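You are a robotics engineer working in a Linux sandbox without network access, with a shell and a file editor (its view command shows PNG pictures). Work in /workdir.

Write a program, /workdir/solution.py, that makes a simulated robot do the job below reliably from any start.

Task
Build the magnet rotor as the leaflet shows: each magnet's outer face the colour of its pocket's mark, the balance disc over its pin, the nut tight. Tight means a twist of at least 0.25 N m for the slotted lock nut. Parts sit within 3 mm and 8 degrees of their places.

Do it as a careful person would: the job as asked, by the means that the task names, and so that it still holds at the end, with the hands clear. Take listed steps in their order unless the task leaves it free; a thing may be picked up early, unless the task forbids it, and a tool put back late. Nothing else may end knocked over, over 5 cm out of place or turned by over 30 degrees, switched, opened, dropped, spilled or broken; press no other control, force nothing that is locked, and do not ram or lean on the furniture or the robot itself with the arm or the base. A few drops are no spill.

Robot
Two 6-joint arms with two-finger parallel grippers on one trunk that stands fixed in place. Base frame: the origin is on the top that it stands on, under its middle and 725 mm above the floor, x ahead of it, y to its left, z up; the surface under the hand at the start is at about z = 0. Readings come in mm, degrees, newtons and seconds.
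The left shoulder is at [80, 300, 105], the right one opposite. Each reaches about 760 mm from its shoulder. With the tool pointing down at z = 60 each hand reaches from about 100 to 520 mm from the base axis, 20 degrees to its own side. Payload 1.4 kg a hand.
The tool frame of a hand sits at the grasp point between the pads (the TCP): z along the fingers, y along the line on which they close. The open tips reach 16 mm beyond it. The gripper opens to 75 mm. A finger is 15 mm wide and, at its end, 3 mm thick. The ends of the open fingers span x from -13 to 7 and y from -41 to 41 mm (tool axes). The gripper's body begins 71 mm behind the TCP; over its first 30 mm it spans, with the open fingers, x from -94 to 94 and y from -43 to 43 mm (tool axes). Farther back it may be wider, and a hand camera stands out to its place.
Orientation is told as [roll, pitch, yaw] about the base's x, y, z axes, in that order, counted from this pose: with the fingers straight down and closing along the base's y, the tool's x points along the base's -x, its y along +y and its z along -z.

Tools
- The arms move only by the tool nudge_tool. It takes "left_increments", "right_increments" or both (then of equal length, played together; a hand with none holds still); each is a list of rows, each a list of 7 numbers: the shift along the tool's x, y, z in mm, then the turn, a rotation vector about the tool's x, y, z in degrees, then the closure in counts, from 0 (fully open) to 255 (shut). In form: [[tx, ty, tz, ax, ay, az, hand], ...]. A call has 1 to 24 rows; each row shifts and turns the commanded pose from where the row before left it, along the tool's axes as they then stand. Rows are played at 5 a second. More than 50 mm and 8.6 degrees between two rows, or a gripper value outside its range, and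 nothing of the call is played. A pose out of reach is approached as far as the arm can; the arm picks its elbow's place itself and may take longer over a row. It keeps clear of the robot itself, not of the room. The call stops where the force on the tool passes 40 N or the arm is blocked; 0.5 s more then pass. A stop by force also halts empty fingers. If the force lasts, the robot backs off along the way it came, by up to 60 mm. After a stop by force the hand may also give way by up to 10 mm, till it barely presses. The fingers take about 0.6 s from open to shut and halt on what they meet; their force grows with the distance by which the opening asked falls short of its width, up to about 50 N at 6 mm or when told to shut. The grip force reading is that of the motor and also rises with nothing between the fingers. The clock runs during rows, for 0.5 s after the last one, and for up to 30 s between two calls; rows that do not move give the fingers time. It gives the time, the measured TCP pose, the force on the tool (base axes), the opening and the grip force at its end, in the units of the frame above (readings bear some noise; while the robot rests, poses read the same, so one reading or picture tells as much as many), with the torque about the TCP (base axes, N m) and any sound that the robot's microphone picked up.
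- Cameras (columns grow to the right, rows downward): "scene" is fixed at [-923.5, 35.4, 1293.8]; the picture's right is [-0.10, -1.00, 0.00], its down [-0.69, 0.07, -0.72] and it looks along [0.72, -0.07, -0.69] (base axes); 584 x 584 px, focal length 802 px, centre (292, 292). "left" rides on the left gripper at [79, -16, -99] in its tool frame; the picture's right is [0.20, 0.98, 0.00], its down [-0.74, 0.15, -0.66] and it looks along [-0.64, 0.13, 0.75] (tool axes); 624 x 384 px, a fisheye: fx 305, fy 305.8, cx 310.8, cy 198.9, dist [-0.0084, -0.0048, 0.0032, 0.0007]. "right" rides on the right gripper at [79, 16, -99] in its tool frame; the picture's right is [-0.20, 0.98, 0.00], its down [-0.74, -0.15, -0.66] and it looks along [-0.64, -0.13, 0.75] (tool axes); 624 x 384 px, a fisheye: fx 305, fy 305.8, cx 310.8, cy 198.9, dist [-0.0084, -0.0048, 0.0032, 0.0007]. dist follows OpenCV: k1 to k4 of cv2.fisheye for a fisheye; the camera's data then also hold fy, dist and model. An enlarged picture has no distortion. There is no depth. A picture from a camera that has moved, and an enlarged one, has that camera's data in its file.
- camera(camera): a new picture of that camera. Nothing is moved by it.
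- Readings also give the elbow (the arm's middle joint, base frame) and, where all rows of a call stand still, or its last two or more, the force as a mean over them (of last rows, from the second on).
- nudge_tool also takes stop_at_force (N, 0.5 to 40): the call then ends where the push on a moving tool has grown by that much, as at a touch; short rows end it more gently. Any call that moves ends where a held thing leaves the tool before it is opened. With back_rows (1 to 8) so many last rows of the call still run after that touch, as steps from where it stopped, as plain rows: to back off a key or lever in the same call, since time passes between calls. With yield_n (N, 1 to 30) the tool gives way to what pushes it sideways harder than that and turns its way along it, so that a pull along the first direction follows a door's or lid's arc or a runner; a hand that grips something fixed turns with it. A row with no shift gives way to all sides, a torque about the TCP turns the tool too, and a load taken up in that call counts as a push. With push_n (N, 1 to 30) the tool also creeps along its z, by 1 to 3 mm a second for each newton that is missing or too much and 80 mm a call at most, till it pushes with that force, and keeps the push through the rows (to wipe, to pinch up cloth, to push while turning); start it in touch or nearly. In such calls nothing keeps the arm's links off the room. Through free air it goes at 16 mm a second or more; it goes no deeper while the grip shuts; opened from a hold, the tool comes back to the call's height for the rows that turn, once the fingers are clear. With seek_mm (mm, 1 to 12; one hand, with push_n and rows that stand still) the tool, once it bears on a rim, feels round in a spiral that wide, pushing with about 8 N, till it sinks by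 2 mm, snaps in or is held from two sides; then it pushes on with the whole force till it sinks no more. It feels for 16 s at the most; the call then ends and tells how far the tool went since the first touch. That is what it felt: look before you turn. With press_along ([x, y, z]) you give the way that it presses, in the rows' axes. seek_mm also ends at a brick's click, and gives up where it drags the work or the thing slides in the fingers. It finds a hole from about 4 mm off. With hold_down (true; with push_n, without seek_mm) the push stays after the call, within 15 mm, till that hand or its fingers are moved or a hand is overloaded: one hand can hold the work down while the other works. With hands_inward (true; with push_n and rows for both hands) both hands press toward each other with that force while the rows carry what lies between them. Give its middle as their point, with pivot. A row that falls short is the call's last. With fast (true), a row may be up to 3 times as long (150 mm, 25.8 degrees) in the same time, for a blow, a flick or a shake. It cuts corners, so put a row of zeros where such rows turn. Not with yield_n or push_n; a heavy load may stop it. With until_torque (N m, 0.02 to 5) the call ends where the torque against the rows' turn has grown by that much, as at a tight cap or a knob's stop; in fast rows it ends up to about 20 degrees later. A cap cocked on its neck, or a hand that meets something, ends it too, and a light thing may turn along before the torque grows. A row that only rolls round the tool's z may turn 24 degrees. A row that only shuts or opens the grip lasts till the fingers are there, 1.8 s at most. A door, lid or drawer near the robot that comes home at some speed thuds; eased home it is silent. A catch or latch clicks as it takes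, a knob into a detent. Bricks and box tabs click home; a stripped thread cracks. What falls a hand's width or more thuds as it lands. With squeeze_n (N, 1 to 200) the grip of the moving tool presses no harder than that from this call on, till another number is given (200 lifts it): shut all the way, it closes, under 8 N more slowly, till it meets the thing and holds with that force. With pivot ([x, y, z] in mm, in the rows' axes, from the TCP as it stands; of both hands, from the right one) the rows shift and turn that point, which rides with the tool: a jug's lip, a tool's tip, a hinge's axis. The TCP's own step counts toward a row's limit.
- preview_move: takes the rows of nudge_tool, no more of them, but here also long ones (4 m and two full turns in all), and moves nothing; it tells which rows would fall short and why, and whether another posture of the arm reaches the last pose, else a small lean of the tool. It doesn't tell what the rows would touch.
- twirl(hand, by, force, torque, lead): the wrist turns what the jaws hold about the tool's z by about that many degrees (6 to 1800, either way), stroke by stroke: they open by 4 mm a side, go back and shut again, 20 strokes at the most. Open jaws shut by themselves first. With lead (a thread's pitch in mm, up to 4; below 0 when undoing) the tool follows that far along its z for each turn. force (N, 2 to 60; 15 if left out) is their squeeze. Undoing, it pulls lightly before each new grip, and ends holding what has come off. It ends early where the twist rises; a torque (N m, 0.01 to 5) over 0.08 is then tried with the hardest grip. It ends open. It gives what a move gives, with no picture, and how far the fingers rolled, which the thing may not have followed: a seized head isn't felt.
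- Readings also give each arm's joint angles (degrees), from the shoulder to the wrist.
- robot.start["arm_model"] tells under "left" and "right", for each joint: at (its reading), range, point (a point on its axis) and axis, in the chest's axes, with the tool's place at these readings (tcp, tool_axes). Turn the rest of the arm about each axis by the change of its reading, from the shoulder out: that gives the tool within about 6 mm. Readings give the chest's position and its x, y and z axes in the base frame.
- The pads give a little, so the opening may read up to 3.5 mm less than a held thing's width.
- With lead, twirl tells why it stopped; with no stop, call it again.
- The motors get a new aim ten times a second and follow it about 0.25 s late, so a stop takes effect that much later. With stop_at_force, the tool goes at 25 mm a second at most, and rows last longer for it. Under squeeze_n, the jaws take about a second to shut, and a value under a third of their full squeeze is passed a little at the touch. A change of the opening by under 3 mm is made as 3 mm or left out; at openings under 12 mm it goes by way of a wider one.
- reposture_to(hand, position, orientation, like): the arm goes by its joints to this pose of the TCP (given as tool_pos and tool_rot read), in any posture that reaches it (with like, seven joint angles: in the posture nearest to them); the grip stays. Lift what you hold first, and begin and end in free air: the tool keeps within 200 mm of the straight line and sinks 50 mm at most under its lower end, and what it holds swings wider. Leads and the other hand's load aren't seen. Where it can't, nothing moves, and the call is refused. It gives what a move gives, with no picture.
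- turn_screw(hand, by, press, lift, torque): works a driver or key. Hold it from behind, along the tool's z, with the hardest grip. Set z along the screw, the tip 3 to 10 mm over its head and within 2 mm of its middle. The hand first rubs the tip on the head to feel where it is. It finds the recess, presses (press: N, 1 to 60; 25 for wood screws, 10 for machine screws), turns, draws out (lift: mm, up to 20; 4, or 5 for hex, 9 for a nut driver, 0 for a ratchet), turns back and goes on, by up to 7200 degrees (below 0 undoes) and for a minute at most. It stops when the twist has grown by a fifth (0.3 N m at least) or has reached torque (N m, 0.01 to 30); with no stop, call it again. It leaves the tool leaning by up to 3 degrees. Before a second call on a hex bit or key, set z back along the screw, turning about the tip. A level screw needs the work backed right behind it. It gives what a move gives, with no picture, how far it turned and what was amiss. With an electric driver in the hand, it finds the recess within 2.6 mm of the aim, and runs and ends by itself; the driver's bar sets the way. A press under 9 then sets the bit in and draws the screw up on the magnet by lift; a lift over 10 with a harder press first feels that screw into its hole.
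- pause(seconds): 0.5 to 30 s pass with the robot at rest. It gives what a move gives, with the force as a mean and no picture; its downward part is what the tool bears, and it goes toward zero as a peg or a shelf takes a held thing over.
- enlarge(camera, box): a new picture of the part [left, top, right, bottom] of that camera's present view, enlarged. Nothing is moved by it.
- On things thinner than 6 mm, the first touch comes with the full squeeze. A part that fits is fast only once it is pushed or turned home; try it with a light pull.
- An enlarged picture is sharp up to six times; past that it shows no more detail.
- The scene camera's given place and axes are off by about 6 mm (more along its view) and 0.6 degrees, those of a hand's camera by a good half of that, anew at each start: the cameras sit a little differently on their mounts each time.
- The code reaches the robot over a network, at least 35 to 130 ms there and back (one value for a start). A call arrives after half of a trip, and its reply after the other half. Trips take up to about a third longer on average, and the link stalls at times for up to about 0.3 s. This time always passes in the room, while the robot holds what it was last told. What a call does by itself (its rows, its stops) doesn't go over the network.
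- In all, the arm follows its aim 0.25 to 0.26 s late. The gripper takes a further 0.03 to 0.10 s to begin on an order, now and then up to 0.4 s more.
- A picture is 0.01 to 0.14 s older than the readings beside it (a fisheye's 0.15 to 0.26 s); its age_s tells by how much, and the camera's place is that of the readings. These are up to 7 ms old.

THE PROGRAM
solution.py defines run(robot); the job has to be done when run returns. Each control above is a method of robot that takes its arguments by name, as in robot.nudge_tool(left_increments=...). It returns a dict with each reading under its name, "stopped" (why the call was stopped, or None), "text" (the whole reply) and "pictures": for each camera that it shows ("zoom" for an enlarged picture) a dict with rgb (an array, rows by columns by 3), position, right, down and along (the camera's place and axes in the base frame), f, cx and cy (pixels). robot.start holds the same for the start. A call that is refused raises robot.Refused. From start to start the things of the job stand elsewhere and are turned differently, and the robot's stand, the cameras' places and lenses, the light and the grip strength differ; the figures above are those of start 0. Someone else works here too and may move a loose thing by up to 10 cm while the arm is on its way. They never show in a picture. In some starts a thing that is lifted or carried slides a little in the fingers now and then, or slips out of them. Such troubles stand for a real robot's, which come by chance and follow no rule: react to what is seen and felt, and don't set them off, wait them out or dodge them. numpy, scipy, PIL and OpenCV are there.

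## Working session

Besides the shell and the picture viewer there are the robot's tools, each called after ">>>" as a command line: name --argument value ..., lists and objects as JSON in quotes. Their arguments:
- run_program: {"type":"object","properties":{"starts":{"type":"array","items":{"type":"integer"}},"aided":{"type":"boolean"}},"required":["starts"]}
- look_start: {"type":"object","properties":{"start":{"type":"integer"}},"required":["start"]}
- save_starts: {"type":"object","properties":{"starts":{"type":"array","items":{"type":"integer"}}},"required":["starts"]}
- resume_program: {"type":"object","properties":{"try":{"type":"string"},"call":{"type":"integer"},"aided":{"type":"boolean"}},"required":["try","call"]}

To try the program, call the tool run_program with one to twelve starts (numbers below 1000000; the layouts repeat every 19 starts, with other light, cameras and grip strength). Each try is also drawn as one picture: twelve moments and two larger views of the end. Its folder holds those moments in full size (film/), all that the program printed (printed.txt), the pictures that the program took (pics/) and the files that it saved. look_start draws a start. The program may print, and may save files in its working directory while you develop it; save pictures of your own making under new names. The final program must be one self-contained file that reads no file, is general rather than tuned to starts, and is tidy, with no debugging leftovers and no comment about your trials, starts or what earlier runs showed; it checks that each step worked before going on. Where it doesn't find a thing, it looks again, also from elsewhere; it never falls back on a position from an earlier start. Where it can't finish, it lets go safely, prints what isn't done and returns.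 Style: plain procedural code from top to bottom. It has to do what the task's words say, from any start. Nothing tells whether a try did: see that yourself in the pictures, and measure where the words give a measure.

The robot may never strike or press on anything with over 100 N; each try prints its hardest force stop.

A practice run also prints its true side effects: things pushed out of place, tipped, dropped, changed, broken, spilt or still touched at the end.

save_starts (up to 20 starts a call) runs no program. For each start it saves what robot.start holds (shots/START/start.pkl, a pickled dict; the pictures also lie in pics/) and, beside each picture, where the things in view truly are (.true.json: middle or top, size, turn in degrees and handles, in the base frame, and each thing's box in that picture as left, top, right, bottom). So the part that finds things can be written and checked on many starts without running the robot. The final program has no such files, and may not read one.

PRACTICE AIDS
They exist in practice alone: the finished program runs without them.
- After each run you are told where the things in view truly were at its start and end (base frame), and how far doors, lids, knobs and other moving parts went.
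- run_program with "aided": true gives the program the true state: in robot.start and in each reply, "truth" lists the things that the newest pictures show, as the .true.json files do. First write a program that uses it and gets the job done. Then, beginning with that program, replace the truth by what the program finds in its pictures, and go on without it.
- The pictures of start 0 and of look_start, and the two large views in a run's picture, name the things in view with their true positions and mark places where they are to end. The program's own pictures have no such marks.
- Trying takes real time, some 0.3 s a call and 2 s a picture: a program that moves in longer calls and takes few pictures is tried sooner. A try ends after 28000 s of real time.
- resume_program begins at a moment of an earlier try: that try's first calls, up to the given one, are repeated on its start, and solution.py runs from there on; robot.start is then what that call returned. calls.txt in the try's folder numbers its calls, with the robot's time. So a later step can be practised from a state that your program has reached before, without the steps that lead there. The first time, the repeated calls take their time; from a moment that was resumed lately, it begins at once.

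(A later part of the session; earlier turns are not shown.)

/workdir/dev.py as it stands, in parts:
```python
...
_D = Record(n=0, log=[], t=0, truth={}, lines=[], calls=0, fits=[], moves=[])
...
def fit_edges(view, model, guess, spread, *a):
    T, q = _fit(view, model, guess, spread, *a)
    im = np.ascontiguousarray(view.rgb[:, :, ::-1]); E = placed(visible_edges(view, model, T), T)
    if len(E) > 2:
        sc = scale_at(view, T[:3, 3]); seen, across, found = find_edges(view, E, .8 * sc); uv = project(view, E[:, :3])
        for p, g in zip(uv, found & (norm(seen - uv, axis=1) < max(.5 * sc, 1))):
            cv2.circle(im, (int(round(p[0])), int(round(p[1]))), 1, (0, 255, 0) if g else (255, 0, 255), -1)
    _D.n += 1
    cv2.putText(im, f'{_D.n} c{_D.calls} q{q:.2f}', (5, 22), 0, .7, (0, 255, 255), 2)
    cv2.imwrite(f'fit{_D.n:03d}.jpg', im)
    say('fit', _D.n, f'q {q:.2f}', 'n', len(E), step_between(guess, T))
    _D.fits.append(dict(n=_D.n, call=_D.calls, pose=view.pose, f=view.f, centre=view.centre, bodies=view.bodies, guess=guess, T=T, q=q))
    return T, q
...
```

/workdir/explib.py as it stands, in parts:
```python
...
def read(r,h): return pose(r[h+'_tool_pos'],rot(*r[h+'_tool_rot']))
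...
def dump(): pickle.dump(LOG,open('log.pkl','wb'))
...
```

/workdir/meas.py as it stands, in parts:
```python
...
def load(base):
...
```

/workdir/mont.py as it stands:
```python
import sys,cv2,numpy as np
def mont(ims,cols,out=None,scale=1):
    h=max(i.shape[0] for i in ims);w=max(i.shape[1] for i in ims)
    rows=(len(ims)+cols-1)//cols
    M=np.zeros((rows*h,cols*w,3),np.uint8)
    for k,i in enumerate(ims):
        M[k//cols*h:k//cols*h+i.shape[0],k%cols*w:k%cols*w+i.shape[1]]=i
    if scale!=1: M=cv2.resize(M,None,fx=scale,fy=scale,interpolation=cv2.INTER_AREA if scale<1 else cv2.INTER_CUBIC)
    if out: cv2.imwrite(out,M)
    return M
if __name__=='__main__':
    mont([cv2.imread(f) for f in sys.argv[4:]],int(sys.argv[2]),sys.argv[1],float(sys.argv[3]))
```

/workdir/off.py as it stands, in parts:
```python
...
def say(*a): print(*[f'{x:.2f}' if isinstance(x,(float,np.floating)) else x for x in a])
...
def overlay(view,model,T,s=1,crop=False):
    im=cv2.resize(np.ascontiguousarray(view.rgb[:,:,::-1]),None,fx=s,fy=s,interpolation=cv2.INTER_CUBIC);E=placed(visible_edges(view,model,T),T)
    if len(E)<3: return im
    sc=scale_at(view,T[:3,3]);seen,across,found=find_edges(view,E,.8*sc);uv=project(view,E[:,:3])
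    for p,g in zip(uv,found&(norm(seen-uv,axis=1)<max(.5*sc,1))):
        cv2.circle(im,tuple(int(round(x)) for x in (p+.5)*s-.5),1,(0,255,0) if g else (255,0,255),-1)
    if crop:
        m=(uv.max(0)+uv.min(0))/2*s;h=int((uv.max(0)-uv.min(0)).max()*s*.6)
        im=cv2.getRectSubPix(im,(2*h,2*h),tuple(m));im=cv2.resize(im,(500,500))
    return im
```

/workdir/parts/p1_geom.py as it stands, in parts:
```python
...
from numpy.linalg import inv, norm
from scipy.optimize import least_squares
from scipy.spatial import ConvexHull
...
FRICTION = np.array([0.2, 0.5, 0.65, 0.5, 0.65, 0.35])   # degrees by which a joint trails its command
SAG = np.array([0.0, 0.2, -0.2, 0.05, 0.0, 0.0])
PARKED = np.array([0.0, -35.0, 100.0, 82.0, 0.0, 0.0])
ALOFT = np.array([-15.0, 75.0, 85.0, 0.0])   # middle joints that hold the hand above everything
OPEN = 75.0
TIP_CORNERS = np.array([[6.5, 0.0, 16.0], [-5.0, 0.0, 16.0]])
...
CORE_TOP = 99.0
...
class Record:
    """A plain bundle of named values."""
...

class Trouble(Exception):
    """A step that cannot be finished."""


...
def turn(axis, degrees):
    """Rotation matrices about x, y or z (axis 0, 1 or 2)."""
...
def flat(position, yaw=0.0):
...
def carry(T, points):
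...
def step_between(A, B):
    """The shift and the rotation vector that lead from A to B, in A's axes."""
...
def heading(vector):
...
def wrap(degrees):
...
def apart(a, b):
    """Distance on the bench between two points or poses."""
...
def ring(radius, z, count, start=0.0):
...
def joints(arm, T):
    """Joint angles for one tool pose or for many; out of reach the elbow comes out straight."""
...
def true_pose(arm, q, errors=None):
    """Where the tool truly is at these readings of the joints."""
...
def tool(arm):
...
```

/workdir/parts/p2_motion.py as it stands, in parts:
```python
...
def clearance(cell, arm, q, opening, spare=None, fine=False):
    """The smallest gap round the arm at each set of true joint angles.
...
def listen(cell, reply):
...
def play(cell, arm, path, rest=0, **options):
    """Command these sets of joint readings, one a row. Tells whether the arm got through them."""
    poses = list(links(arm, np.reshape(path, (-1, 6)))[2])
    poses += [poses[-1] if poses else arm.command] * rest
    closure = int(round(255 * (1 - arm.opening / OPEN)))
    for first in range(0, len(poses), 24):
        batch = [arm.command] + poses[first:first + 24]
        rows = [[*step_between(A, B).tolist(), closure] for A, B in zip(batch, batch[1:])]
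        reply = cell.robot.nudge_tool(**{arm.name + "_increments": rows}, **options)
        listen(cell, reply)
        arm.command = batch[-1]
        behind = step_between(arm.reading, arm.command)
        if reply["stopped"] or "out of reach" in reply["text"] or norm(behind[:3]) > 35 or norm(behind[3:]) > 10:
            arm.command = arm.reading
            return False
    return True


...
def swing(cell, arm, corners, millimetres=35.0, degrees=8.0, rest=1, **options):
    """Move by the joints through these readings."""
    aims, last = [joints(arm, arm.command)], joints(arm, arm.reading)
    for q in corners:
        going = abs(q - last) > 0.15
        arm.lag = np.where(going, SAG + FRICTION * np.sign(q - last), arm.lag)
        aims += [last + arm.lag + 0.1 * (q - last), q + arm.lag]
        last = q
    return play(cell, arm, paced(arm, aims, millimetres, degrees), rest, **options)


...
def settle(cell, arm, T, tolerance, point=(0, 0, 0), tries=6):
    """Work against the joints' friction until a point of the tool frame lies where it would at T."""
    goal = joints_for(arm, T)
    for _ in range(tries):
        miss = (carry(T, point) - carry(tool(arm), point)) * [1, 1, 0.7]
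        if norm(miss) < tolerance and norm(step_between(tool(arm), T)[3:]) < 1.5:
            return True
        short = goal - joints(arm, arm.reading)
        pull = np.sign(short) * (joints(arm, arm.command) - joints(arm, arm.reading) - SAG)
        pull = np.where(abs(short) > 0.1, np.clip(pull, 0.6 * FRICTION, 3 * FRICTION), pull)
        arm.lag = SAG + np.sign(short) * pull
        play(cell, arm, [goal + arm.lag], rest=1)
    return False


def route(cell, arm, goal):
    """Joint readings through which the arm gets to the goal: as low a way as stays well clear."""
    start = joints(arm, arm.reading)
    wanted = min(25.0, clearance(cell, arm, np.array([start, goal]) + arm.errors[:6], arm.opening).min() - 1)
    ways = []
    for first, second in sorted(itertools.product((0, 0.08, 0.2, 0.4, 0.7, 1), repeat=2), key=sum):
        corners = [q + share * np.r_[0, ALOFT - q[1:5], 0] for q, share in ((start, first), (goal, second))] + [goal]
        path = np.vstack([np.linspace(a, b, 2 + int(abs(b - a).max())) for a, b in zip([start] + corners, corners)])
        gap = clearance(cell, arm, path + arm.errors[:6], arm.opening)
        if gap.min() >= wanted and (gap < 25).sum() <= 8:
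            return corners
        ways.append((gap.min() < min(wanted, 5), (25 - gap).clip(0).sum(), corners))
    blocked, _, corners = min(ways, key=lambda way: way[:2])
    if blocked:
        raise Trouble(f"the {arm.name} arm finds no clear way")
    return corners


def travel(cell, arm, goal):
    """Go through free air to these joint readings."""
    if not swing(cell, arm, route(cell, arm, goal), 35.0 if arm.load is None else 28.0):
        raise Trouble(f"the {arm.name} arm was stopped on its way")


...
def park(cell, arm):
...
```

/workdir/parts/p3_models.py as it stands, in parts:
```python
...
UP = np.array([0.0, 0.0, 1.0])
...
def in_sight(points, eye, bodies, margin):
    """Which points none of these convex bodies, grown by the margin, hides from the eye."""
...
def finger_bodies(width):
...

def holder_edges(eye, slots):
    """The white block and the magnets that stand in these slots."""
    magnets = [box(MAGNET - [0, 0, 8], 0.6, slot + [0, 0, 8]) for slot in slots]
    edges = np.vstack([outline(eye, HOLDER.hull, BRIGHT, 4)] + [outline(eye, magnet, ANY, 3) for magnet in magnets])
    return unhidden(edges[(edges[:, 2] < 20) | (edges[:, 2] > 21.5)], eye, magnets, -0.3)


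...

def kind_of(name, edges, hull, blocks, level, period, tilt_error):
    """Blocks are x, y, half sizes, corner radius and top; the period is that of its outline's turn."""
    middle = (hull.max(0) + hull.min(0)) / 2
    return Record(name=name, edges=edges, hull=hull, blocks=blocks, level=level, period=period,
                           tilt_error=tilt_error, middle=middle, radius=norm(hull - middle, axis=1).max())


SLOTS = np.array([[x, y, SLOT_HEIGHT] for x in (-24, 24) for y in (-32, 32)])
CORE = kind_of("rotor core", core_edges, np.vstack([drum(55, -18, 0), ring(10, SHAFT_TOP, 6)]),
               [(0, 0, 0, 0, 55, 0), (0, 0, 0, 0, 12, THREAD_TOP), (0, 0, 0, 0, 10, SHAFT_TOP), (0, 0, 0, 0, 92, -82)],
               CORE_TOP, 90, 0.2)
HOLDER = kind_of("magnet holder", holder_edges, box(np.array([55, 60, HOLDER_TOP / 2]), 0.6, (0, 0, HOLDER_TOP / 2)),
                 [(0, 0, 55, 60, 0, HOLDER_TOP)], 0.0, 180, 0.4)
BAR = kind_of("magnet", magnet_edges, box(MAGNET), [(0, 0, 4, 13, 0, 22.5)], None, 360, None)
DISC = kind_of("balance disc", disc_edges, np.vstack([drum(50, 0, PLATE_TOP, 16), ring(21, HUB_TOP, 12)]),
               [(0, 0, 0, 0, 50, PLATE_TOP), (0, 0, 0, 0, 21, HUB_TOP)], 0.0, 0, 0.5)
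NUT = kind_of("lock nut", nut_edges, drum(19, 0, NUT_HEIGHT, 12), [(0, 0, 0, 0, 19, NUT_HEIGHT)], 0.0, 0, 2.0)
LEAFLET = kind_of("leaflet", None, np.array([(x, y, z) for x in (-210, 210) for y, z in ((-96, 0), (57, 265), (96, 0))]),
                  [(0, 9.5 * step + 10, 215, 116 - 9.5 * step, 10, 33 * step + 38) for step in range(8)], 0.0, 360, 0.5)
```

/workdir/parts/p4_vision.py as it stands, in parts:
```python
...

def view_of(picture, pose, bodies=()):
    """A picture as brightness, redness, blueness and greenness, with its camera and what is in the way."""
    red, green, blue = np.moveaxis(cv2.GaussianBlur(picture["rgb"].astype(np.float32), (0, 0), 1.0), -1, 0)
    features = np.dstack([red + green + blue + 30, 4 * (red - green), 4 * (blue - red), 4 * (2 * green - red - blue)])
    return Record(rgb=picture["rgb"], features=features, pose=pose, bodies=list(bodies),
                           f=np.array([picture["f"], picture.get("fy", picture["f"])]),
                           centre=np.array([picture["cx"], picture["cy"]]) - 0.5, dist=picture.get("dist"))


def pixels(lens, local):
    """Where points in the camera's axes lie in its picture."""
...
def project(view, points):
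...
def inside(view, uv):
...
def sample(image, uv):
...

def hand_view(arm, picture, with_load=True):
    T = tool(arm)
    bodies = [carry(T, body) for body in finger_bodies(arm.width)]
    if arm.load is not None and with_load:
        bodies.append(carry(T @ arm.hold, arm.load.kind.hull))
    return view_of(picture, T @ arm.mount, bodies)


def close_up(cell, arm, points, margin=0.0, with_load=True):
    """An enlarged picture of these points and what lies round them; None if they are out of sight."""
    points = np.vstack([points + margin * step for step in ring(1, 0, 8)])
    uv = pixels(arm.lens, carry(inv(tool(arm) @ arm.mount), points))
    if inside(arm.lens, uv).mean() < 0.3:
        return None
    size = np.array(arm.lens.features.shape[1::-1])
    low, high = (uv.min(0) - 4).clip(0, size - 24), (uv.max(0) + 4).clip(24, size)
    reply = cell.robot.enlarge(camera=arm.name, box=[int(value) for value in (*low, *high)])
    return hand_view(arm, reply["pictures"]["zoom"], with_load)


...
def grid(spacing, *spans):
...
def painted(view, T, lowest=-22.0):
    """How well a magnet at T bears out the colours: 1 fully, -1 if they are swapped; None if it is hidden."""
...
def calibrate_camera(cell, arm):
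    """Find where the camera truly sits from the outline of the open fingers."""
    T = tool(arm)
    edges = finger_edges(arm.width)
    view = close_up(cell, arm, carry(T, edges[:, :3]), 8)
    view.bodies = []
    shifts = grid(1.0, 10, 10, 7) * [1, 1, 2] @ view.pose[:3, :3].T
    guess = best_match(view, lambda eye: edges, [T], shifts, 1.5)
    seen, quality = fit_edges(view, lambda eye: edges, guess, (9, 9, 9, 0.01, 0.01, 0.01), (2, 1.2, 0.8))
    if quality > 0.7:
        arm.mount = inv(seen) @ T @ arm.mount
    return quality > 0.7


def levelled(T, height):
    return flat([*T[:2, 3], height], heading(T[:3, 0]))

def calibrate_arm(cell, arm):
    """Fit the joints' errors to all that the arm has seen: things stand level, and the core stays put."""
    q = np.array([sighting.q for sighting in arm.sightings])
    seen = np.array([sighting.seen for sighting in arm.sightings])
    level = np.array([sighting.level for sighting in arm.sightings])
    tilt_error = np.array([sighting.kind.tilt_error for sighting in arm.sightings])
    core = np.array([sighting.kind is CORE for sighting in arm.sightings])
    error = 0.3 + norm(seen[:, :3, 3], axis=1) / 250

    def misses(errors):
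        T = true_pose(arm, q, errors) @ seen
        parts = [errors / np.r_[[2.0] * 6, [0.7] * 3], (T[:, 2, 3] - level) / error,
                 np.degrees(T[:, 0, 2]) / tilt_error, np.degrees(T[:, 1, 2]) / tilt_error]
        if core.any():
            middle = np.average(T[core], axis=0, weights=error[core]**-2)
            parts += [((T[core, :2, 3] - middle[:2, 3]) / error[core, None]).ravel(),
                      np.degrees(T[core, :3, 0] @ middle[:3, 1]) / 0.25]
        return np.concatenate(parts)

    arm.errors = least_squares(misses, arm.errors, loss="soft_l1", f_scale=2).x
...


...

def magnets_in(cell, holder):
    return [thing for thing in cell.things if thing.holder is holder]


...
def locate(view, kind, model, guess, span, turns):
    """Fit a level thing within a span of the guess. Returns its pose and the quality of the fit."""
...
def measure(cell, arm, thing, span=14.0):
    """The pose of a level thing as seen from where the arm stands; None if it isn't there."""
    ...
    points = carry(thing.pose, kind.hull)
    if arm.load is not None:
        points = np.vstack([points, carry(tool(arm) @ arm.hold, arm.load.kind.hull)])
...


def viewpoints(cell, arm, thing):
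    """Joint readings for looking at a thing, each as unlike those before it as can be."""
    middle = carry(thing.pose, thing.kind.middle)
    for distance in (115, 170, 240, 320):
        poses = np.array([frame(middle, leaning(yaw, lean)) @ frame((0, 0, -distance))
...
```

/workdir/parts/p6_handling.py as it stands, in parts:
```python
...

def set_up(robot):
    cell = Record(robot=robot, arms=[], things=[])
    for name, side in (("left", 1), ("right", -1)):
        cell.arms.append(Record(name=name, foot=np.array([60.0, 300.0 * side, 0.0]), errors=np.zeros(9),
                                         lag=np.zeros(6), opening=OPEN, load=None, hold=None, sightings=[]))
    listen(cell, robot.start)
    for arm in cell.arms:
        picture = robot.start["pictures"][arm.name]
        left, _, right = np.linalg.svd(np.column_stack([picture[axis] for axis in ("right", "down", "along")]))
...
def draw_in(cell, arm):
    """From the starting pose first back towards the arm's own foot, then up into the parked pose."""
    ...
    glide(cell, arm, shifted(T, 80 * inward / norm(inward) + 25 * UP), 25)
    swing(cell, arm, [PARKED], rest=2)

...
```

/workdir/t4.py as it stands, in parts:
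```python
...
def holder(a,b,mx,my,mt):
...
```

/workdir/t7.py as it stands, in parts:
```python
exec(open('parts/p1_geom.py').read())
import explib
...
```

```bash
cd /workdir && cp -r parts tmp/parts_v1 && python - <<'E'
def sub(f,a,b,n=1):
    s=open(f).read(); assert s.count(a)>=1,(f,a); open(f,'w').write(s.replace(a,b) if n==0 else s.replace(a,b,n))
f='parts/p1_geom.py'
sub(f,'from scipy.optimize import least_squares','from scipy.optimize import least_squares, linear_sum_assignment')
sub(f,'''SAG = np.array([0.0, 0.2, -0.2, 0.05, 0.0, 0.0])
PARKED = np.array([0.0, -35.0, 100.0, 82.0, 0.0, 0.0])
ALOFT = np.array([-15.0, 75.0, 85.0, 0.0])   # middle joints that hold the hand above everything
''','''TUCKED = np.array([0.0, -35.0, 100.0, 82.0, 0.0, 0.0])
PARKED = np.array([0.0, -25.0, 75.0, 84.0, 0.0, 0.0])    # the hand is above everything
''')
sub(f,'''class Trouble(Exception):
    """A step that cannot be finished."""
''','''class Trouble(Exception):
    """An attempt that has failed."""
''')
f='parts/p2_motion.py'
sub(f,'''        arm.command = batch[-1]
        behind = step_between(arm.reading, arm.command)
        if reply["stopped"] or "out of reach" in reply["text"] or norm(behind[:3]) > 35 or norm(behind[3:]) > 10:
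            arm.command = arm.reading
            return False
    return True
''','''        cut_short = bool(reply["stopped"]) or "out of reach" in reply["text"]
        arm.command = arm.reading if cut_short else batch[-1]
        if arm.load is not None and arm.width < arm.grasp.width - 5:
            lose_load(cell, arm)
        if cut_short:
            return False
    return True


def lose_load(cell, arm):
    thing, arm.load = arm.load, None
    mislay(cell, thing, tool(arm) @ arm.hold)
    raise Trouble(f"the {thing.kind.name} slipped out of the fingers")


def mislay(cell, thing, T):
    """Put a thing, last known to be near T, on the list of those to look for."""
    cell.things = [other for other in cell.things if thing not in (other, other.holder)]
    cell.missing.append(new_thing(thing.kind, T))
''')
sub(f,'''        going = abs(q - last) > 0.15
        arm.lag = np.where(going, SAG + FRICTION * np.sign(q - last), arm.lag)
        aims += [last + arm.lag + 0.1 * (q - last), q + arm.lag]
        last = q
''','''        lag = np.where(abs(q - last) > 0.15, FRICTION * np.sign(q - last), arm.lag)
        if (lag != arm.lag).any():
            aims.append(last + arm.sag + lag + 0.1 * (q - last))
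        aims.append(q + arm.sag + lag)
        last, arm.lag = q, lag
''')
sub(f,'''arm.reading) - SAG)''','''arm.reading) - arm.sag)''')
sub(f,'''        arm.lag = SAG + np.sign(short) * pull
        play(cell, arm, [goal + arm.lag], rest=1)''','''        arm.lag = np.sign(short) * pull
        play(cell, arm, [goal + arm.sag + arm.lag], rest=1)''')
sub(f,'ALOFT - q[1:5]','(PARKED - q)[1:5]')
sub(f,'''    """Go through free air to these joint readings."""
    if not swing(cell, arm, route(cell, arm, goal), 35.0 if arm.load is None else 28.0):
        raise Trouble(f"the {arm.name} arm was stopped on its way")
''','''    """Go through free air to these joint readings, and learn how the arm sags there."""
    for _ in range(2):
        through = swing(cell, arm, route(cell, arm, goal), 35.0 if arm.load is None else 28.0, rest=2)
        short = goal - joints(arm, arm.reading)
        say('travel', arm.name, goal, short * 10, arm.sag * 10)
        if not through or abs(short).max() > 8:
            arm.command = arm.reading
            raise Trouble(f"the {arm.name} arm was stopped on its way")
        arm.sag += np.where(abs(short) > 0.4, short, 0.5 * short)
        if abs(short).max() < 1.5:
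            return
''')
f='parts/p3_models.py'
sub(f,'''def kind_of(name, edges, hull, blocks, level, period, tilt_error):
    """Blocks are x, y, half sizes, corner radius and top; the period is that of its outline's turn."""
    middle = (hull.max(0) + hull.min(0)) / 2
    return Record(name=name, edges=edges, hull=hull, blocks=blocks, level=level, period=period,
                           tilt_error=tilt_error, middle=middle, radius=norm(hull - middle, axis=1).max())
''','''def kind_of(name, edges, hull, blocks, level, period, tilt_error):
    """Blocks are x, y, half sizes, corner radius and top; the period is that of its outline's turn."""
    middle = (hull.max(0) + hull.min(0)) / 2
    return Record(name=name, edges=edges, hull=hull, blocks=blocks, level=level, period=period,
                  tilt_error=tilt_error, middle=middle, radius=norm(hull - middle, axis=1).max())
''')
sub(f,'def holder_edges(eye, slots):','def holder_edges(eye, slots=()):')
f='parts/p4_vision.py'
sub(f,'''def view_of(picture, pose, bodies=()):
    """A picture as brightness, redness, blueness and greenness, with its camera and what is in the way."""
    red, green, blue = np.moveaxis(cv2.GaussianBlur(picture["rgb"].astype(np.float32), (0, 0), 1.0), -1, 0)
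''','''def view_of(picture, pose, bodies=(), warmth=0.0):
    """A picture as brightness, redness, blueness and greenness, with its camera and what is in the way."""
    rgb = np.float32(picture["rgb"] * np.exp([-warmth / 2, 0, warmth / 2]))
    red, green, blue = np.moveaxis(cv2.GaussianBlur(rgb, (0, 0), 1.0), -1, 0)
''')
sub(f,'''    return Record(rgb=picture["rgb"], features=features, pose=pose, bodies=list(bodies),
                           f=np.array([picture["f"], picture.get("fy", picture["f"])]),
                           centre=''','''    return Record(rgb=rgb, features=features, pose=pose, bodies=list(bodies),
                  f=np.array([picture["f"], picture.get("fy", picture["f"])]),
                  centre=''')
sub(f,'''def hand_view(arm, picture, with_load=True):''','def hand_view(arm, picture):')
sub(f,'''    if arm.load is not None and with_load:''','''    if arm.load is not None:''')
sub(f,'view_of(picture, T @ arm.mount, bodies)','view_of(picture, T @ arm.mount, bodies, arm.warmth)')
sub(f,'margin=0.0, with_load=True):','margin=0.0):')
sub(f,'["zoom"], with_load)','["zoom"])')
sub(f,'''    """Find where the camera truly sits from the outline of the open fingers."""''','''    """Find where the camera truly sits from the outline of the open fingers, and its cast from their grey."""''')
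sub(f,'''        arm.mount = inv(seen) @ T @ arm.mount
''','''        arm.mount = inv(seen) @ T @ arm.mount
        spots = [(x, side * arm.width / 2, z) for x in (-4, 0, 4) for z in (-4, 0, 4, 8) for side in (-1, 1)]
        red, _, blue = sample(view.rgb, project(view, carry(seen, spots))).mean(0)
        arm.warmth += np.log(red / blue)
''')
s=open(f).read()
a=s.index('def calibrate_arm'); b=s.index('def magnets_in')
s=s[:a]+'''def calibrate_arms(cell):
    """Fit the joints' errors to all that has been seen: things stand level, and the core stays put."""
    side, q, seen, level, tilt_error, core = (np.array([getattr(sighting, name) for sighting in cell.sightings])
                                              for name in ("side", "q", "seen", "level", "tilt_error", "core"))
    error = 0.3 + norm(seen[:, :3, 3], axis=1) / 250

    def placings(errors):
        poses = [true_pose(arm, q, own) for arm, own in zip(cell.arms, errors.reshape(2, 9))]
        return np.where(side[:, None, None], poses[1], poses[0]) @ seen

    def misses(errors):
        T = placings(errors)
        parts = [errors / np.tile([2.0] * 6 + [0.7] * 3, 2), (T[:, 2, 3] - level) / error,
                 np.degrees(T[:, 0, 2]) / tilt_error, np.degrees(T[:, 1, 2]) / tilt_error]
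        if core.any():
            middle = np.average(T[core], axis=0, weights=error[core]**-2)
            parts += [((T[core, :2, 3] - middle[:2, 3]) / error[core, None]).ravel(),
                      np.degrees(T[core, :3, 0] @ middle[:3, 1]) / 0.5]
        return np.concatenate(parts)

    errors = least_squares(misses, np.concatenate([arm.errors for arm in cell.arms]), loss="soft_l1", f_scale=2).x
    cell.arms[0].errors, cell.arms[1].errors = errors.reshape(2, 9)
    for sighting, T in zip(cell.sightings, placings(errors)):
        if sighting.thing.sighting is sighting:
            sighting.thing.pose = levelled(T, sighting.level)
    for thing in cell.things:
        if thing.holder is not None:
            thing.pose = thing.holder.pose @ thing.slot


def new_thing(kind, pose=None, holder=None, slot=None):
    return Record(kind=kind, pose=pose, holder=holder, slot=slot, sighting=None, view=None)


def note(cell, arm, thing, T):
    """Take in that a thing was seen standing at T. Returns that pose by the improved calibration."""
    kind, seen = thing.kind, inv(tool(arm)) @ T
    thing.sighting = Record(thing=thing, side=cell.arms.index(arm), q=joints(arm, arm.reading), seen=seen,
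                            level=kind.level, tilt_error=kind.tilt_error, core=kind is CORE)
    cell.sightings.append(thing.sighting)
    calibrate_arms(cell)
    return tool(arm) @ seen


'''+s[b:]
open(f,'w').write(s)
E
cat > parts/p5_search.py <<'E'


# ---------------------------------------------------------------- searching

CELL = 4.0
BENCH = np.pad(grid(CELL, 420, 640) + [360, 0], ((0, 0), (0, 1))).reshape(211, 321, 3)


def bench_charts(view, height):
    """Two maps of a level plane, 1 for yes, -1 for no and 0 where unseen: unlike the bench; red or blue."""
    points = BENCH + height * UP
    uv = project(view, points)
    seen = inside(view, uv) & in_sight(points, view.pose[:3, 3], view.bodies, 2)
    red, green, blue = np.moveaxis(np.log(sample(cv2.blur(view.rgb, (2, 2)), uv) + 5), -1, 0)
    tint = np.dstack([(red - blue) / 2, green - (red + blue) / 2, green])
    greenish = seen & (tint[..., 1] > 0.09)
    if greenish.sum() < 500:
        return 0.0 * seen, 0.0 * seen
    warmer, greener, lighter = np.moveaxis(tint - np.median(tint[greenish], axis=0), -1, 0)
    unlike = np.maximum(np.hypot(warmer, greener) / 0.04 - 2.5, (-lighter - 0.65) / 0.15).clip(-1, 1)
    gaudy = np.float32(seen & (abs(warmer) > 0.17) & (greener < -0.2))
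    gaudy = cv2.dilate(gaudy, cv2.getStructuringElement(cv2.MORPH_ELLIPSE, (7, 7)))
    return seen * unlike, 2 * cv2.GaussianBlur(gaudy, (0, 0), 1) - 1


def likeness(chart, within, around):
    """For each place on a map, how far it says yes at the points within and no at the points around."""
    kernel = np.zeros((151, 151), np.float32)
    for points, sign in ((within, 1), (around, -1)):
        np.add.at(kernel, tuple(np.round(points[:, :2] / CELL).astype(int).T + 75), sign / len(points) / 2)
    return cv2.filter2D(np.float32(chart), -1, kernel, borderType=cv2.BORDER_CONSTANT)


def rings(*radii):
    return np.vstack([ring(radius, 0, 80) for radius in radii])


def likely_spots(view, kind):
    """The places on the bench that look most like a thing of this kind."""
    if kind is CORE:
        unlike, gaudy = bench_charts(view, CORE_TOP - 4)
        score = likeness(unlike, rings(25, 48), rings(70, 85)) + likeness(gaudy, rings(53), rings(20, 85)) - 1.1
    elif kind is HOLDER:
        unlike, gaudy = bench_charts(view, 25)
        score = likeness(unlike, rings(25, 50), rings(85, 95)) + likeness(gaudy, rings(40), rings(85)) - 1.1
    elif kind is DISC:
        score = likeness(bench_charts(view, 4)[0], rings(28, 42), rings(60, 66)) - 0.72
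    else:
        score = likeness(bench_charts(view, 7)[0], rings(14), rings(32, 38)) - 0.75
    spots = []
    while score.max() > 0 and len(spots) < 3:
        spots.append(BENCH[np.unravel_index(score.argmax(), score.shape)])
        say('spot', kind.name, spots[-1], score.max())
        score[norm(BENCH - spots[-1], axis=-1) < 60] = 0
    return spots


def read_slots(cell, holder, T):
    """Note which slots of a holder, just seen at T, bear a magnet, and which way round."""
    cell.things = [thing for thing in cell.things if thing.holder is not holder]
    for slot in SLOTS:
        colour = painted(holder.view, T @ flat(slot), lowest=0)
        say('slot', colour)
        if colour is not None and abs(colour) > 0.4:
            pose = flat(slot, 180 * (colour < 0))
            cell.things.append(new_thing(BAR, holder.pose @ pose, holder, pose))


def identify(cell, arm, thing, spot):
    """Look closely whether a missing thing is at this spot, and take it in if so."""
    kind = thing.kind
    guess = flat(spot + kind.level * UP)
    view = close_up(cell, arm, carry(guess, kind.hull), 12 + kind.radius / 3)
    if view is None:
        return False
    T, quality = locate(view, kind, kind.edges, guess, 12 + kind.radius / 4, np.arange(0, kind.period or 1, 6))
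    say('identify', kind.name, quality, T[:3, 3], T[2, 2])
    if quality < 0.62 or abs(T[2, 3] - kind.level) > 45 or T[2, 2] < 0.985:
        return False
    if kind is HOLDER and max(abs(painted(view, T @ flat(slot), lowest=0) or 0) for slot in SLOTS) < 0.6:
        return False
    cell.missing.remove(thing)
    cell.things.append(thing)
    thing.view = view
    corrected = note(cell, arm, thing, T)
    view.pose = tool(arm) @ arm.mount
    if kind is HOLDER:
        read_slots(cell, thing, corrected)
    return True


def scan(cell, arm):
    """Take a wide picture and follow up whatever in it may be one of the missing things."""
    picture = cell.robot.camera(camera=arm.name)["pictures"][arm.name]
    for thing in list(cell.missing):
        for spot in likely_spots(hand_view(arm, picture), thing.kind):
            taken = any(apart(spot, other.pose) < other.kind.radius * 0.8
                        for other in cell.things if other.kind is not LEAFLET)
            if not taken and identify(cell, arm, thing, spot):
                break
    return picture


def lookouts(cell, arm, swings):
    """Joint readings high above the bench with the camera looking down."""
    inward = -np.sign(arm.foot[1])
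    q = np.array([[inward * swing, *PARKED[1:4], 30 * side, -108 * side] for side in (1, -1) for swing in swings[::side]])
    return q[clearance(cell, arm, q, OPEN) > 30]


def place_leaflet(cell, shots):
    """Find the leaflet, which the arms must keep clear of, by its lower edge and its two ends."""
    chart = np.zeros(BENCH.shape[:2])
    for arm, arm.reading, picture in shots:
        unlike = bench_charts(hand_view(arm, picture), 0)[0]
        chart += (unlike + unlike.clip(max=0)) / 2

    def patch(ys, near, far):
        return np.array([(side * x, y, 0) for y in ys for x in range(near, far, 4) for side in (-1, 1)])

    within = np.vstack([patch((-84, -70), 0, 200), patch(range(-88, -60, 2), 170, 200)])
    around = np.vstack([patch((-108, -122), 0, 200), patch(range(-104, -76, 2), 225, 255)])
    scores = np.array([likeness(chart.clip(-1, 1), within @ turn(2, yaw).T, around @ turn(2, yaw).T)
                       for yaw in range(0, 360, 3)])
    step, *place = np.unravel_index(scores.argmax(), scores.shape)
    cell.things.append(new_thing(LEAFLET, flat(BENCH[tuple(place)], 3 * step)))
    say('leaflet', BENCH[tuple(place)], 3 * step, scores.max())


def survey(cell):
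    """Look over the whole bench with both hands."""
    shots = []
    for arm in cell.arms:
        for q in lookouts(cell, arm, (0, 35, 70)):
            travel(cell, arm, q)
            known = cell.core in cell.things
            picture = scan(cell, arm)
            shots.append((arm, arm.reading, picture))
            if known and in_view(arm, cell.core):
                measure(cell, arm, cell.core, 45)
        park(cell, arm)
    readings = [arm.reading for arm in cell.arms]
    place_leaflet(cell, shots)
    cell.arms[0].reading, cell.arms[1].reading = readings


def in_view(arm, thing):
    T, points = tool(arm), carry(thing.pose, thing.kind.hull)
    camera = T @ arm.mount
    framed = inside(arm.lens, pixels(arm.lens, carry(inv(camera), points)))
    return np.mean(framed & in_sight(points, camera[:3, 3], [carry(T, body) for body in finger_bodies(arm.width)], 2)) > 0.9


def search(cell):
    """Look for the missing things: first where they were, then everywhere."""
    for thing in list(cell.missing):
        for arm in sorted(cell.arms, key=lambda arm: apart(arm.foot, thing.pose)) if thing.pose is not None else ():
            for q in viewpoints(cell, arm, thing, 200)[:3]:
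                if thing in cell.missing:
                    go(cell, arm, q)
                    scan(cell, arm)
    for swings in ((-25, 17, 52), (0, 35, 70)):
        for arm in cell.arms:
            for q in lookouts(cell, arm, swings):
                if cell.missing:
                    go(cell, arm, q)
                    scan(cell, arm)
    if cell.missing:
        raise Trouble("not found: " + ", ".join(thing.kind.name for thing in cell.missing))
E
python - <<'E'
def sub(f,a,b,n=1):
    s=open(f).read(); assert s.count(a)>=1,(f,a); open(f,'w').write(s.replace(a,b,n))
f='/workdir/parts/p4_vision.py'
sub(f,'def viewpoints(cell, arm, thing):','def viewpoints(cell, arm, thing, nearest=115):')
sub(f,'for distance in (115, 170, 240, 320):','for distance in nearest + np.array([0, 55, 125, 205]):')
f='/workdir/parts/p2_motion.py'
s=open(f).read()
s+='''

def go(cell, arm, goal):
    """Travel with the other arm out of the way."""
    park(cell, cell.arms[arm is cell.arms[0]])
    travel(cell, arm, goal)
'''
open(f,'w').write(s)
f='/workdir/parts/p6_handling.py'
s=open(f).read()
a=s.index('def set_up'); b=s.index('    listen(cell, robot.start)')
s=s[:a]+'''def set_up(robot):
    missing = [new_thing(kind) for kind in (CORE, HOLDER, HOLDER, DISC, NUT)]
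    cell = Record(robot=robot, arms=[], things=[], sightings=[], missing=missing,
                  core=missing[0])
    for name, side in (("left", 1), ("right", -1)):
        cell.arms.append(Record(name=name, foot=np.array([60.0, 300.0 * side, 0.0]), errors=np.zeros(9), warmth=0.0,
                                sag=np.array([0, 0.2, -0.2, 0.05, 0, 0]), lag=np.zeros(6), opening=OPEN, load=None))
'''+s[b:]
s=s.replace('swing(cell, arm, [PARKED], rest=2)','swing(cell, arm, [TUCKED, PARKED], rest=2)')
open(f,'w').write(s)
f='/workdir/dev.py'
sub(f,"im = np.ascontiguousarray(view.rgb[:, :, ::-1])","im = np.ascontiguousarray(np.uint8(view.rgb[:, :, ::-1].clip(0, 255)))")
sub(f,"bodies=view.bodies, guess","bodies=view.bodies, warmth=getattr(view, 'warmth', 0), guess")
f='/workdir/off.py'
sub(f,"np.ascontiguousarray(view.rgb[:,:,::-1])","np.ascontiguousarray(np.uint8(view.rgb[:,:,::-1].clip(0,255)))")
E
cat > e3.py <<'E'
def run(robot):
    cell = set_up(robot)
    for arm in cell.arms:
        draw_in(cell, arm); say('cam', calibrate_camera(cell, arm), arm.mount[:3, 3], arm.warmth)
    survey(cell)
    n = len(cell.missing)
    try: search(cell)
    except Trouble as e: print(e)
    say('errors', cell.arms[0].errors, cell.arms[1].errors)
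    _pk.dump([(t.kind.name, t.pose) for t in cell.things], open('found.pkl', 'wb'))
    for arm in cell.arms: park(cell, arm)
    print('missed first', n, 'magnets', sum(t.kind is BAR for t in cell.things), 'calls', _D.calls)
E
python build.py e3.py
```

```text
1140 lines
```

>>> run_program --starts '[201,202,203]'

```text
start 201: the program ran to its end; ended at 81 s after 44 calls; force stops 0; side effects: none; picture: runs/014_start201/film.png
truly, at the start (base frame, mm): rotor magnet middle [200.0, 4.0, 27.0], turned -20.0 degrees; rotor magnet middle [223.0, 64.0, 27.0], turned 160.0 degrees; rotor magnet middle [245.0, -13.0, 27.0], turned -20.0 degrees; rotor magnet middle [268.0, 47.0, 27.0], turned -20.0 degrees; rotor magnet middle [383.0, -333.0, 27.0], turned 102.0 degrees; rotor magnet middle [445.0, -320.0, 27.0], turned -78.0 degrees; rotor magnet middle [393.0, -380.0, 27.0], turned -78.0 degrees; rotor magnet middle [455.0, -367.0, 27.0], turned 102.0 degrees; balance disc middle [155.0, 195.0, 9.0], turned 161.0 degrees; slotted lock nut middle [442.0, -123.0, 7.0], turned -108.0 degrees; magnet holder middle [419.0, -350.0, 10.0], turned -78.0 degrees; rotor core middle [332.0, -163.0, 84.0], turned -45.0 degrees; leaflet middle [496.0, 94.0, 133.0], turned -33.0 degrees; magnet holder middle [234.0, 25.0, 10.0], turned -20.0 degrees
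truly, at the end (base frame, mm): rotor magnet middle [200.0, 4.0, 27.0], turned -20.0 degrees; rotor magnet middle [223.0, 64.0, 27.0], turned 160.0 degrees; rotor magnet middle [245.0, -13.0, 27.0], turned -20.0 degrees; rotor magnet middle [268.0, 47.0, 27.0], turned -20.0 degrees; rotor magnet middle [383.0, -333.0, 27.0], turned 102.0 degrees; rotor magnet middle [445.0, -320.0, 27.0], turned -78.0 degrees; rotor magnet middle [393.0, -380.0, 27.0], turned -78.0 degrees; rotor magnet middle [455.0, -367.0, 27.0], turned 102.0 degrees; balance disc middle [155.0, 195.0, 9.0], turned 161.0 degrees; slotted lock nut middle [442.0, -123.0, 7.0], turned -108.0 degrees; rotor core middle [332.0, -163.0, 84.0], turned -45.0 degrees; magnet holder middle [419.0, -350.0, 10.0], turned -78.0 degrees; leaflet middle [496.0, 94.0, 133.0], turned -33.0 degrees; magnet holder middle [234.0, 25.0, 10.0], turned -20.0 degrees
missed first 0 magnets 8 calls 44

start 202: the program ran to its end; ended at 87 s after 48 calls; force stops 0; side effects: none; picture: runs/014_start202/film.png
truly, at the start (base frame, mm): rotor magnet middle [285.0, -121.0, 27.0], turned -41.0 degrees; rotor magnet middle [327.0, -72.0, 27.0], turned 139.0 degrees; rotor magnet middle [321.0, -152.0, 27.0], turned -41.0 degrees; rotor magnet middle [363.0, -104.0, 27.0], turned -41.0 degrees; rotor magnet middle [443.0, -402.0, 27.0], turned 130.0 degrees; rotor magnet middle [492.0, -360.0, 27.0], turned -50.0 degrees; rotor magnet middle [474.0, -438.0, 27.0], turned -50.0 degrees; rotor magnet middle [523.0, -397.0, 27.0], turned 130.0 degrees; balance disc middle [189.0, -7.0, 9.0], turned -151.0 degrees; slotted lock nut middle [662.0, -212.0, 7.0], turned -69.0 degrees; rotor core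 middle [403.0, -233.0, 84.0], turned -45.0 degrees; magnet holder middle [483.0, -399.0, 10.0], turned -50.0 degrees; magnet holder middle [324.0, -112.0, 10.0], turned -41.0 degrees; leaflet middle [513.0, 54.0, 133.0], turned -54.0 degrees
truly, at the end (base frame, mm): rotor magnet middle [285.0, -121.0, 27.0], turned -41.0 degrees; rotor magnet middle [327.0, -72.0, 27.0], turned 139.0 degrees; rotor magnet middle [321.0, -152.0, 27.0], turned -41.0 degrees; rotor magnet middle [363.0, -104.0, 27.0], turned -41.0 degrees; rotor magnet middle [443.0, -402.0, 27.0], turned 130.0 degrees; rotor magnet middle [492.0, -360.0, 27.0], turned -50.0 degrees; rotor magnet middle [474.0, -438.0, 27.0], turned -50.0 degrees; rotor magnet middle [523.0, -397.0, 27.0], turned 130.0 degrees; balance disc middle [189.0, -7.0, 9.0], turned -151.0 degrees; slotted lock nut middle [662.0, -212.0, 7.0], turned -69.0 degrees; rotor core middle [403.0, -233.0, 84.0], turned -45.0 degrees; magnet holder middle [324.0, -112.0, 10.0], turned -41.0 degrees; magnet holder middle [483.0, -399.0, 10.0], turned -50.0 degrees; leaflet middle [513.0, 54.0, 133.0], turned -54.0 degrees
missed first 0 magnets 8 calls 48

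start 203: the program ran to its end; ended at 77 s after 42 calls; force stops 0; side effects: none; picture: runs/014_start203/film.png
truly, at the start (base frame, mm): rotor magnet middle [350.0, 373.0, 27.0], turned -103.0 degrees; rotor magnet middle [412.0, 359.0, 27.0], turned 77.0 degrees; rotor magnet middle [339.0, 327.0, 27.0], turned -103.0 degrees; rotor magnet middle [401.0, 312.0, 27.0], turned -103.0 degrees; rotor magnet middle [105.0, 127.0, 27.0], turned 66.0 degrees; rotor magnet middle [164.0, 102.0, 27.0], turned -114.0 degrees; rotor magnet middle [86.0, 83.0, 27.0], turned -114.0 degrees; rotor magnet middle [144.0, 58.0, 27.0], turned 66.0 degrees; balance disc middle [538.0, 450.0, 9.0], turned -35.0 degrees; slotted lock nut middle [379.0, 16.0, 7.0], turned -58.0 degrees; magnet holder middle [376.0, 343.0, 10.0], turned -103.0 degrees; rotor core middle [332.0, 163.0, 84.0], turned -135.0 degrees; oil seal middle [224.0, -371.0, 8.0], turned -21.0 degrees; oil seal middle [280.0, -427.0, 8.0], turned 62.0 degrees; oil seal middle [170.0, -425.0, 8.0], turned 145.0 degrees; rotor bench stock tray middle [198.0, -453.0, 23.0], turned -135.0 degrees
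truly, at the end (base frame, mm): rotor magnet middle [350.0, 373.0, 27.0], turned -103.0 degrees; rotor magnet middle [412.0, 359.0, 27.0], turned 77.0 degrees; rotor magnet middle [339.0, 327.0, 27.0], turned -103.0 degrees; rotor magnet middle [401.0, 312.0, 27.0], turned -103.0 degrees; rotor magnet middle [105.0, 127.0, 27.0], turned 66.0 degrees; rotor magnet middle [164.0, 102.0, 27.0], turned -114.0 degrees; rotor magnet middle [86.0, 83.0, 27.0], turned -114.0 degrees; rotor magnet middle [144.0, 58.0, 27.0], turned 66.0 degrees; balance disc middle [538.0, 450.0, 9.0], turned -35.0 degrees; slotted lock nut middle [379.0, 16.0, 7.0], turned -58.0 degrees; rotor core middle [332.0, 163.0, 84.0], turned -135.0 degrees; oil seal middle [224.0, -371.0, 8.0], turned -21.0 degrees; magnet holder middle [376.0, 343.0, 10.0], turned -103.0 degrees; oil seal middle [280.0, -427.0, 8.0], turned 62.0 degrees; oil seal middle [170.0, -425.0, 8.0], turned 145.0 degrees; rotor bench stock tray middle [198.0, -453.0, 23.0], turned -135.0 degrees
missed first 0 magnets 8 calls 42
```

```bash
cd /workdir && cat > chk.py <<'E'
from off import *
L=pickle.load(open('tmp/layouts.pkl','rb'))
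N={'lock nut':'slotted lock nut','magnet':'rotor magnet'}
for r in sys.argv[1:]:
    k=int(r.split('start')[1])%19;s=''
    for name,T in pickle.load(open(r+'/found.pkl','rb')):
        tr=[t for t in L[k][1] if t['name']==N.get(name,name)]
        if not tr: s+=f' | {name} {T[:2,3].round()}';continue
        t=min(tr,key=lambda t:apart(t['centre'],T));dy=wrap(heading(T[:3,0])-t['yaw'])
        if name=='magnet':
            if abs(dy)>10 or apart(t['centre'],T)>15: s+=f' | BAD magnet {dy:.0f} {apart(t["centre"],T):.0f}'
            continue
        per={'rotor core':90,'magnet holder':180}.get(name,360);dy=(dy+per/2)%per-per/2
        d=T[:2,3]-t['centre'][:2]
        s+=f' | {name.split()[-1]} {d[0]:.0f},{d[1]:.0f}'+(f' y{dy:.1f}' if name not in('lock nut','balance disc') else '')
    print(r[5:],k,s)
E
python chk.py runs/014*; grep -E 'identify|slot|leaflet|cam|errors|!!' runs/014_start202/dev.txt; grep travel runs/014_start202/dev.txt
```

```text
014_start201 11  | nut 5,11 | core 7,6 y0.6 | holder 10,9 y1.1 | holder 1,7 y0.7 | disc 1,4 | leaflet 17,16 y-4.0
014_start202 12  | disc -2,4 | core -0,-2 y0.3 | holder 0,-1 y0.5 | holder 2,-0 y0.4 | nut 2,-1 | leaflet -1,-2 y-0.0
014_start203 13  | disc -5,5 | holder -3,3 y-0.2 | nut -2,2 | core 3,-3 y-0.7 | holder -3,-0 y0.3 | leaflet [604.  20.]
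[3 5] cam True [ 80.5 -14.5 -96.4] 0.09
[6 10] cam True [ 73.1  16.6 -90.5] 0.11
[11 19] identify magnet holder 0.86 [ 373.  -158.2  -15.6] 1.00
[12 19] identify magnet holder 0.86 [ 373.  -158.1  -15.8] 1.00
[13 19] identify balance disc 0.85 [222.7 -16.4  10.3] 1.00
[16 28] identify rotor core 0.94 [ 417.9 -239.9  108.7] 1.00
[17 28] identify magnet holder 0.50 [ 495.3 -399.7    3.7] 1.00
[18 28] identify magnet holder 0.72 [ 337.5 -134.1  -12.1] 1.00
[19 28] identify magnet holder 0.51 [ 495.2 -398.8    4.6] 1.00
[20 28] identify magnet holder 0.72 [ 337.8 -133.4  -10.3] 1.00
[24 44] identify magnet holder 0.36 [ 476.7 -384.7   -3.8] 1.00
[25 44] identify magnet holder 0.95 [ 320.  -107.3   -8.8] 1.00
[25 44] slot -1.00
[25 44] slot -1.00
[25 44] slot 1.00
[25 44] slot -1.00
[26 44] identify magnet holder 0.62 [ 475.4 -411.6    0.2] 1.00
[26 44] slot 1.00
[26 44] slot -1.00
[26 44] slot -0.96
[26 44] slot 1.00
[33 62] identify lock nut 0.81 [ 664.3 -207.6   -3.1] 1.00
[48 87] leaflet [512.  52.   0.] 306 1.00
[48 87] errors [ 1.2 -0.1  0.8  1.8 -2.7 -2.2 -0.1  0.1 -0.1] [-0.9 -0.1 -0.6  0.3  0.3 -0.5 -0.1 -0.3 -0.1]
[7 15] travel left [  -0.  -25.   75.   84.   30. -108.] [-2.8  0.8 -2.8  0.  -0.2 -2.8] [ 0.   2.  -2.   0.5  0.   0. ]
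[9 19] travel left [ -35.  -25.   75.   84.   30. -108.] [-3.6 -0.9 10.6  0.8 -0.1  3. ] [-1.4  2.4 -3.4  0.5 -0.1 -1.4]
[14 28] travel left [ -70.  -25.   75.   84.   30. -108.] [ 3.2  1.6 -8.6  5.2 -6.7 -4.9] [-3.2  2.   7.2  0.9 -0.2  0.1]
[22 44] travel left [-35. -25.  75.  84. -30. 108.] [ 1.  -9.   7.1 -9.6  9.9  9. ] [-1.6  2.7 -1.4  6.1 -6.9 -4.7]
[28 52] travel left [ -0. -25.  75.  84. -30. 108.] [-4.3  8.3 -8.8  0.4 -3.3 -1.2] [-1.1 -6.3  5.8 -3.5  3.   4.2]
[30 57] travel left [  0. -25.  75.  84.   0.   0.] [ 5.2 -8.7  9.5  3.2 -4.7 -6.4] [-5.4  2.1 -3.  -3.3  1.4  3.6]
[31 62] travel right [   0.  -25.   75.   84.   30. -108.] [ 0.6  2.8  8.1 -3.8 -3.6 -2.5] [ 0.   2.  -2.   0.5  0.   0. ]
[35 65] travel right [  35.  -25.   75.   84.   30. -108.] [  3.   -6.1 -12.5   1.9   3.4  -0.7] [ 0.3  3.4  6.1 -1.4 -1.8 -1.3]
[39 74] travel right [ 70. -25.  75.  84. -30. 108.] [-1.4  7.7  8.5  1.4  0.9  0.3] [ 1.8 -2.7 -6.4 -0.5 -0.1 -1.6]
[42 78] travel right [ 35. -25.  75.  84. -30. 108.] [-2.2 -8.8 -2.6 -6.9  9.4  1.1] [ 1.1  5.   2.1  0.2  0.3 -1.5]
[44 80] travel right [  0. -25.  75.  84. -30. 108.] [  9.8   8.1   0.9  11.4 -21.9  -7.5] [ 0.  -3.8  0.8 -6.6  9.8 -0.9]
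[45 82] travel right [  0. -25.  75.  84. -30. 108.] [-10.7  -7.9   1.9  -5.2  16.4   8.3] [  9.8   4.3   1.2   4.8 -12.2  -8.4]
[48 87] travel right [  0. -25.  75.  84.   0.   0.] [ 2.9  9.6 -9.   3.4 -8.9  0.1] [-1.  -3.6  2.1 -0.3  4.3 -0.1]
```

```bash
cd /workdir && python mont.py tmp/a.jpg 4 0.5 $(for i in 3 5 6 7 8 12 13 14; do printf "runs/014_start202/fit%03d.jpg " $i; done)
```

```text
(no output)
```

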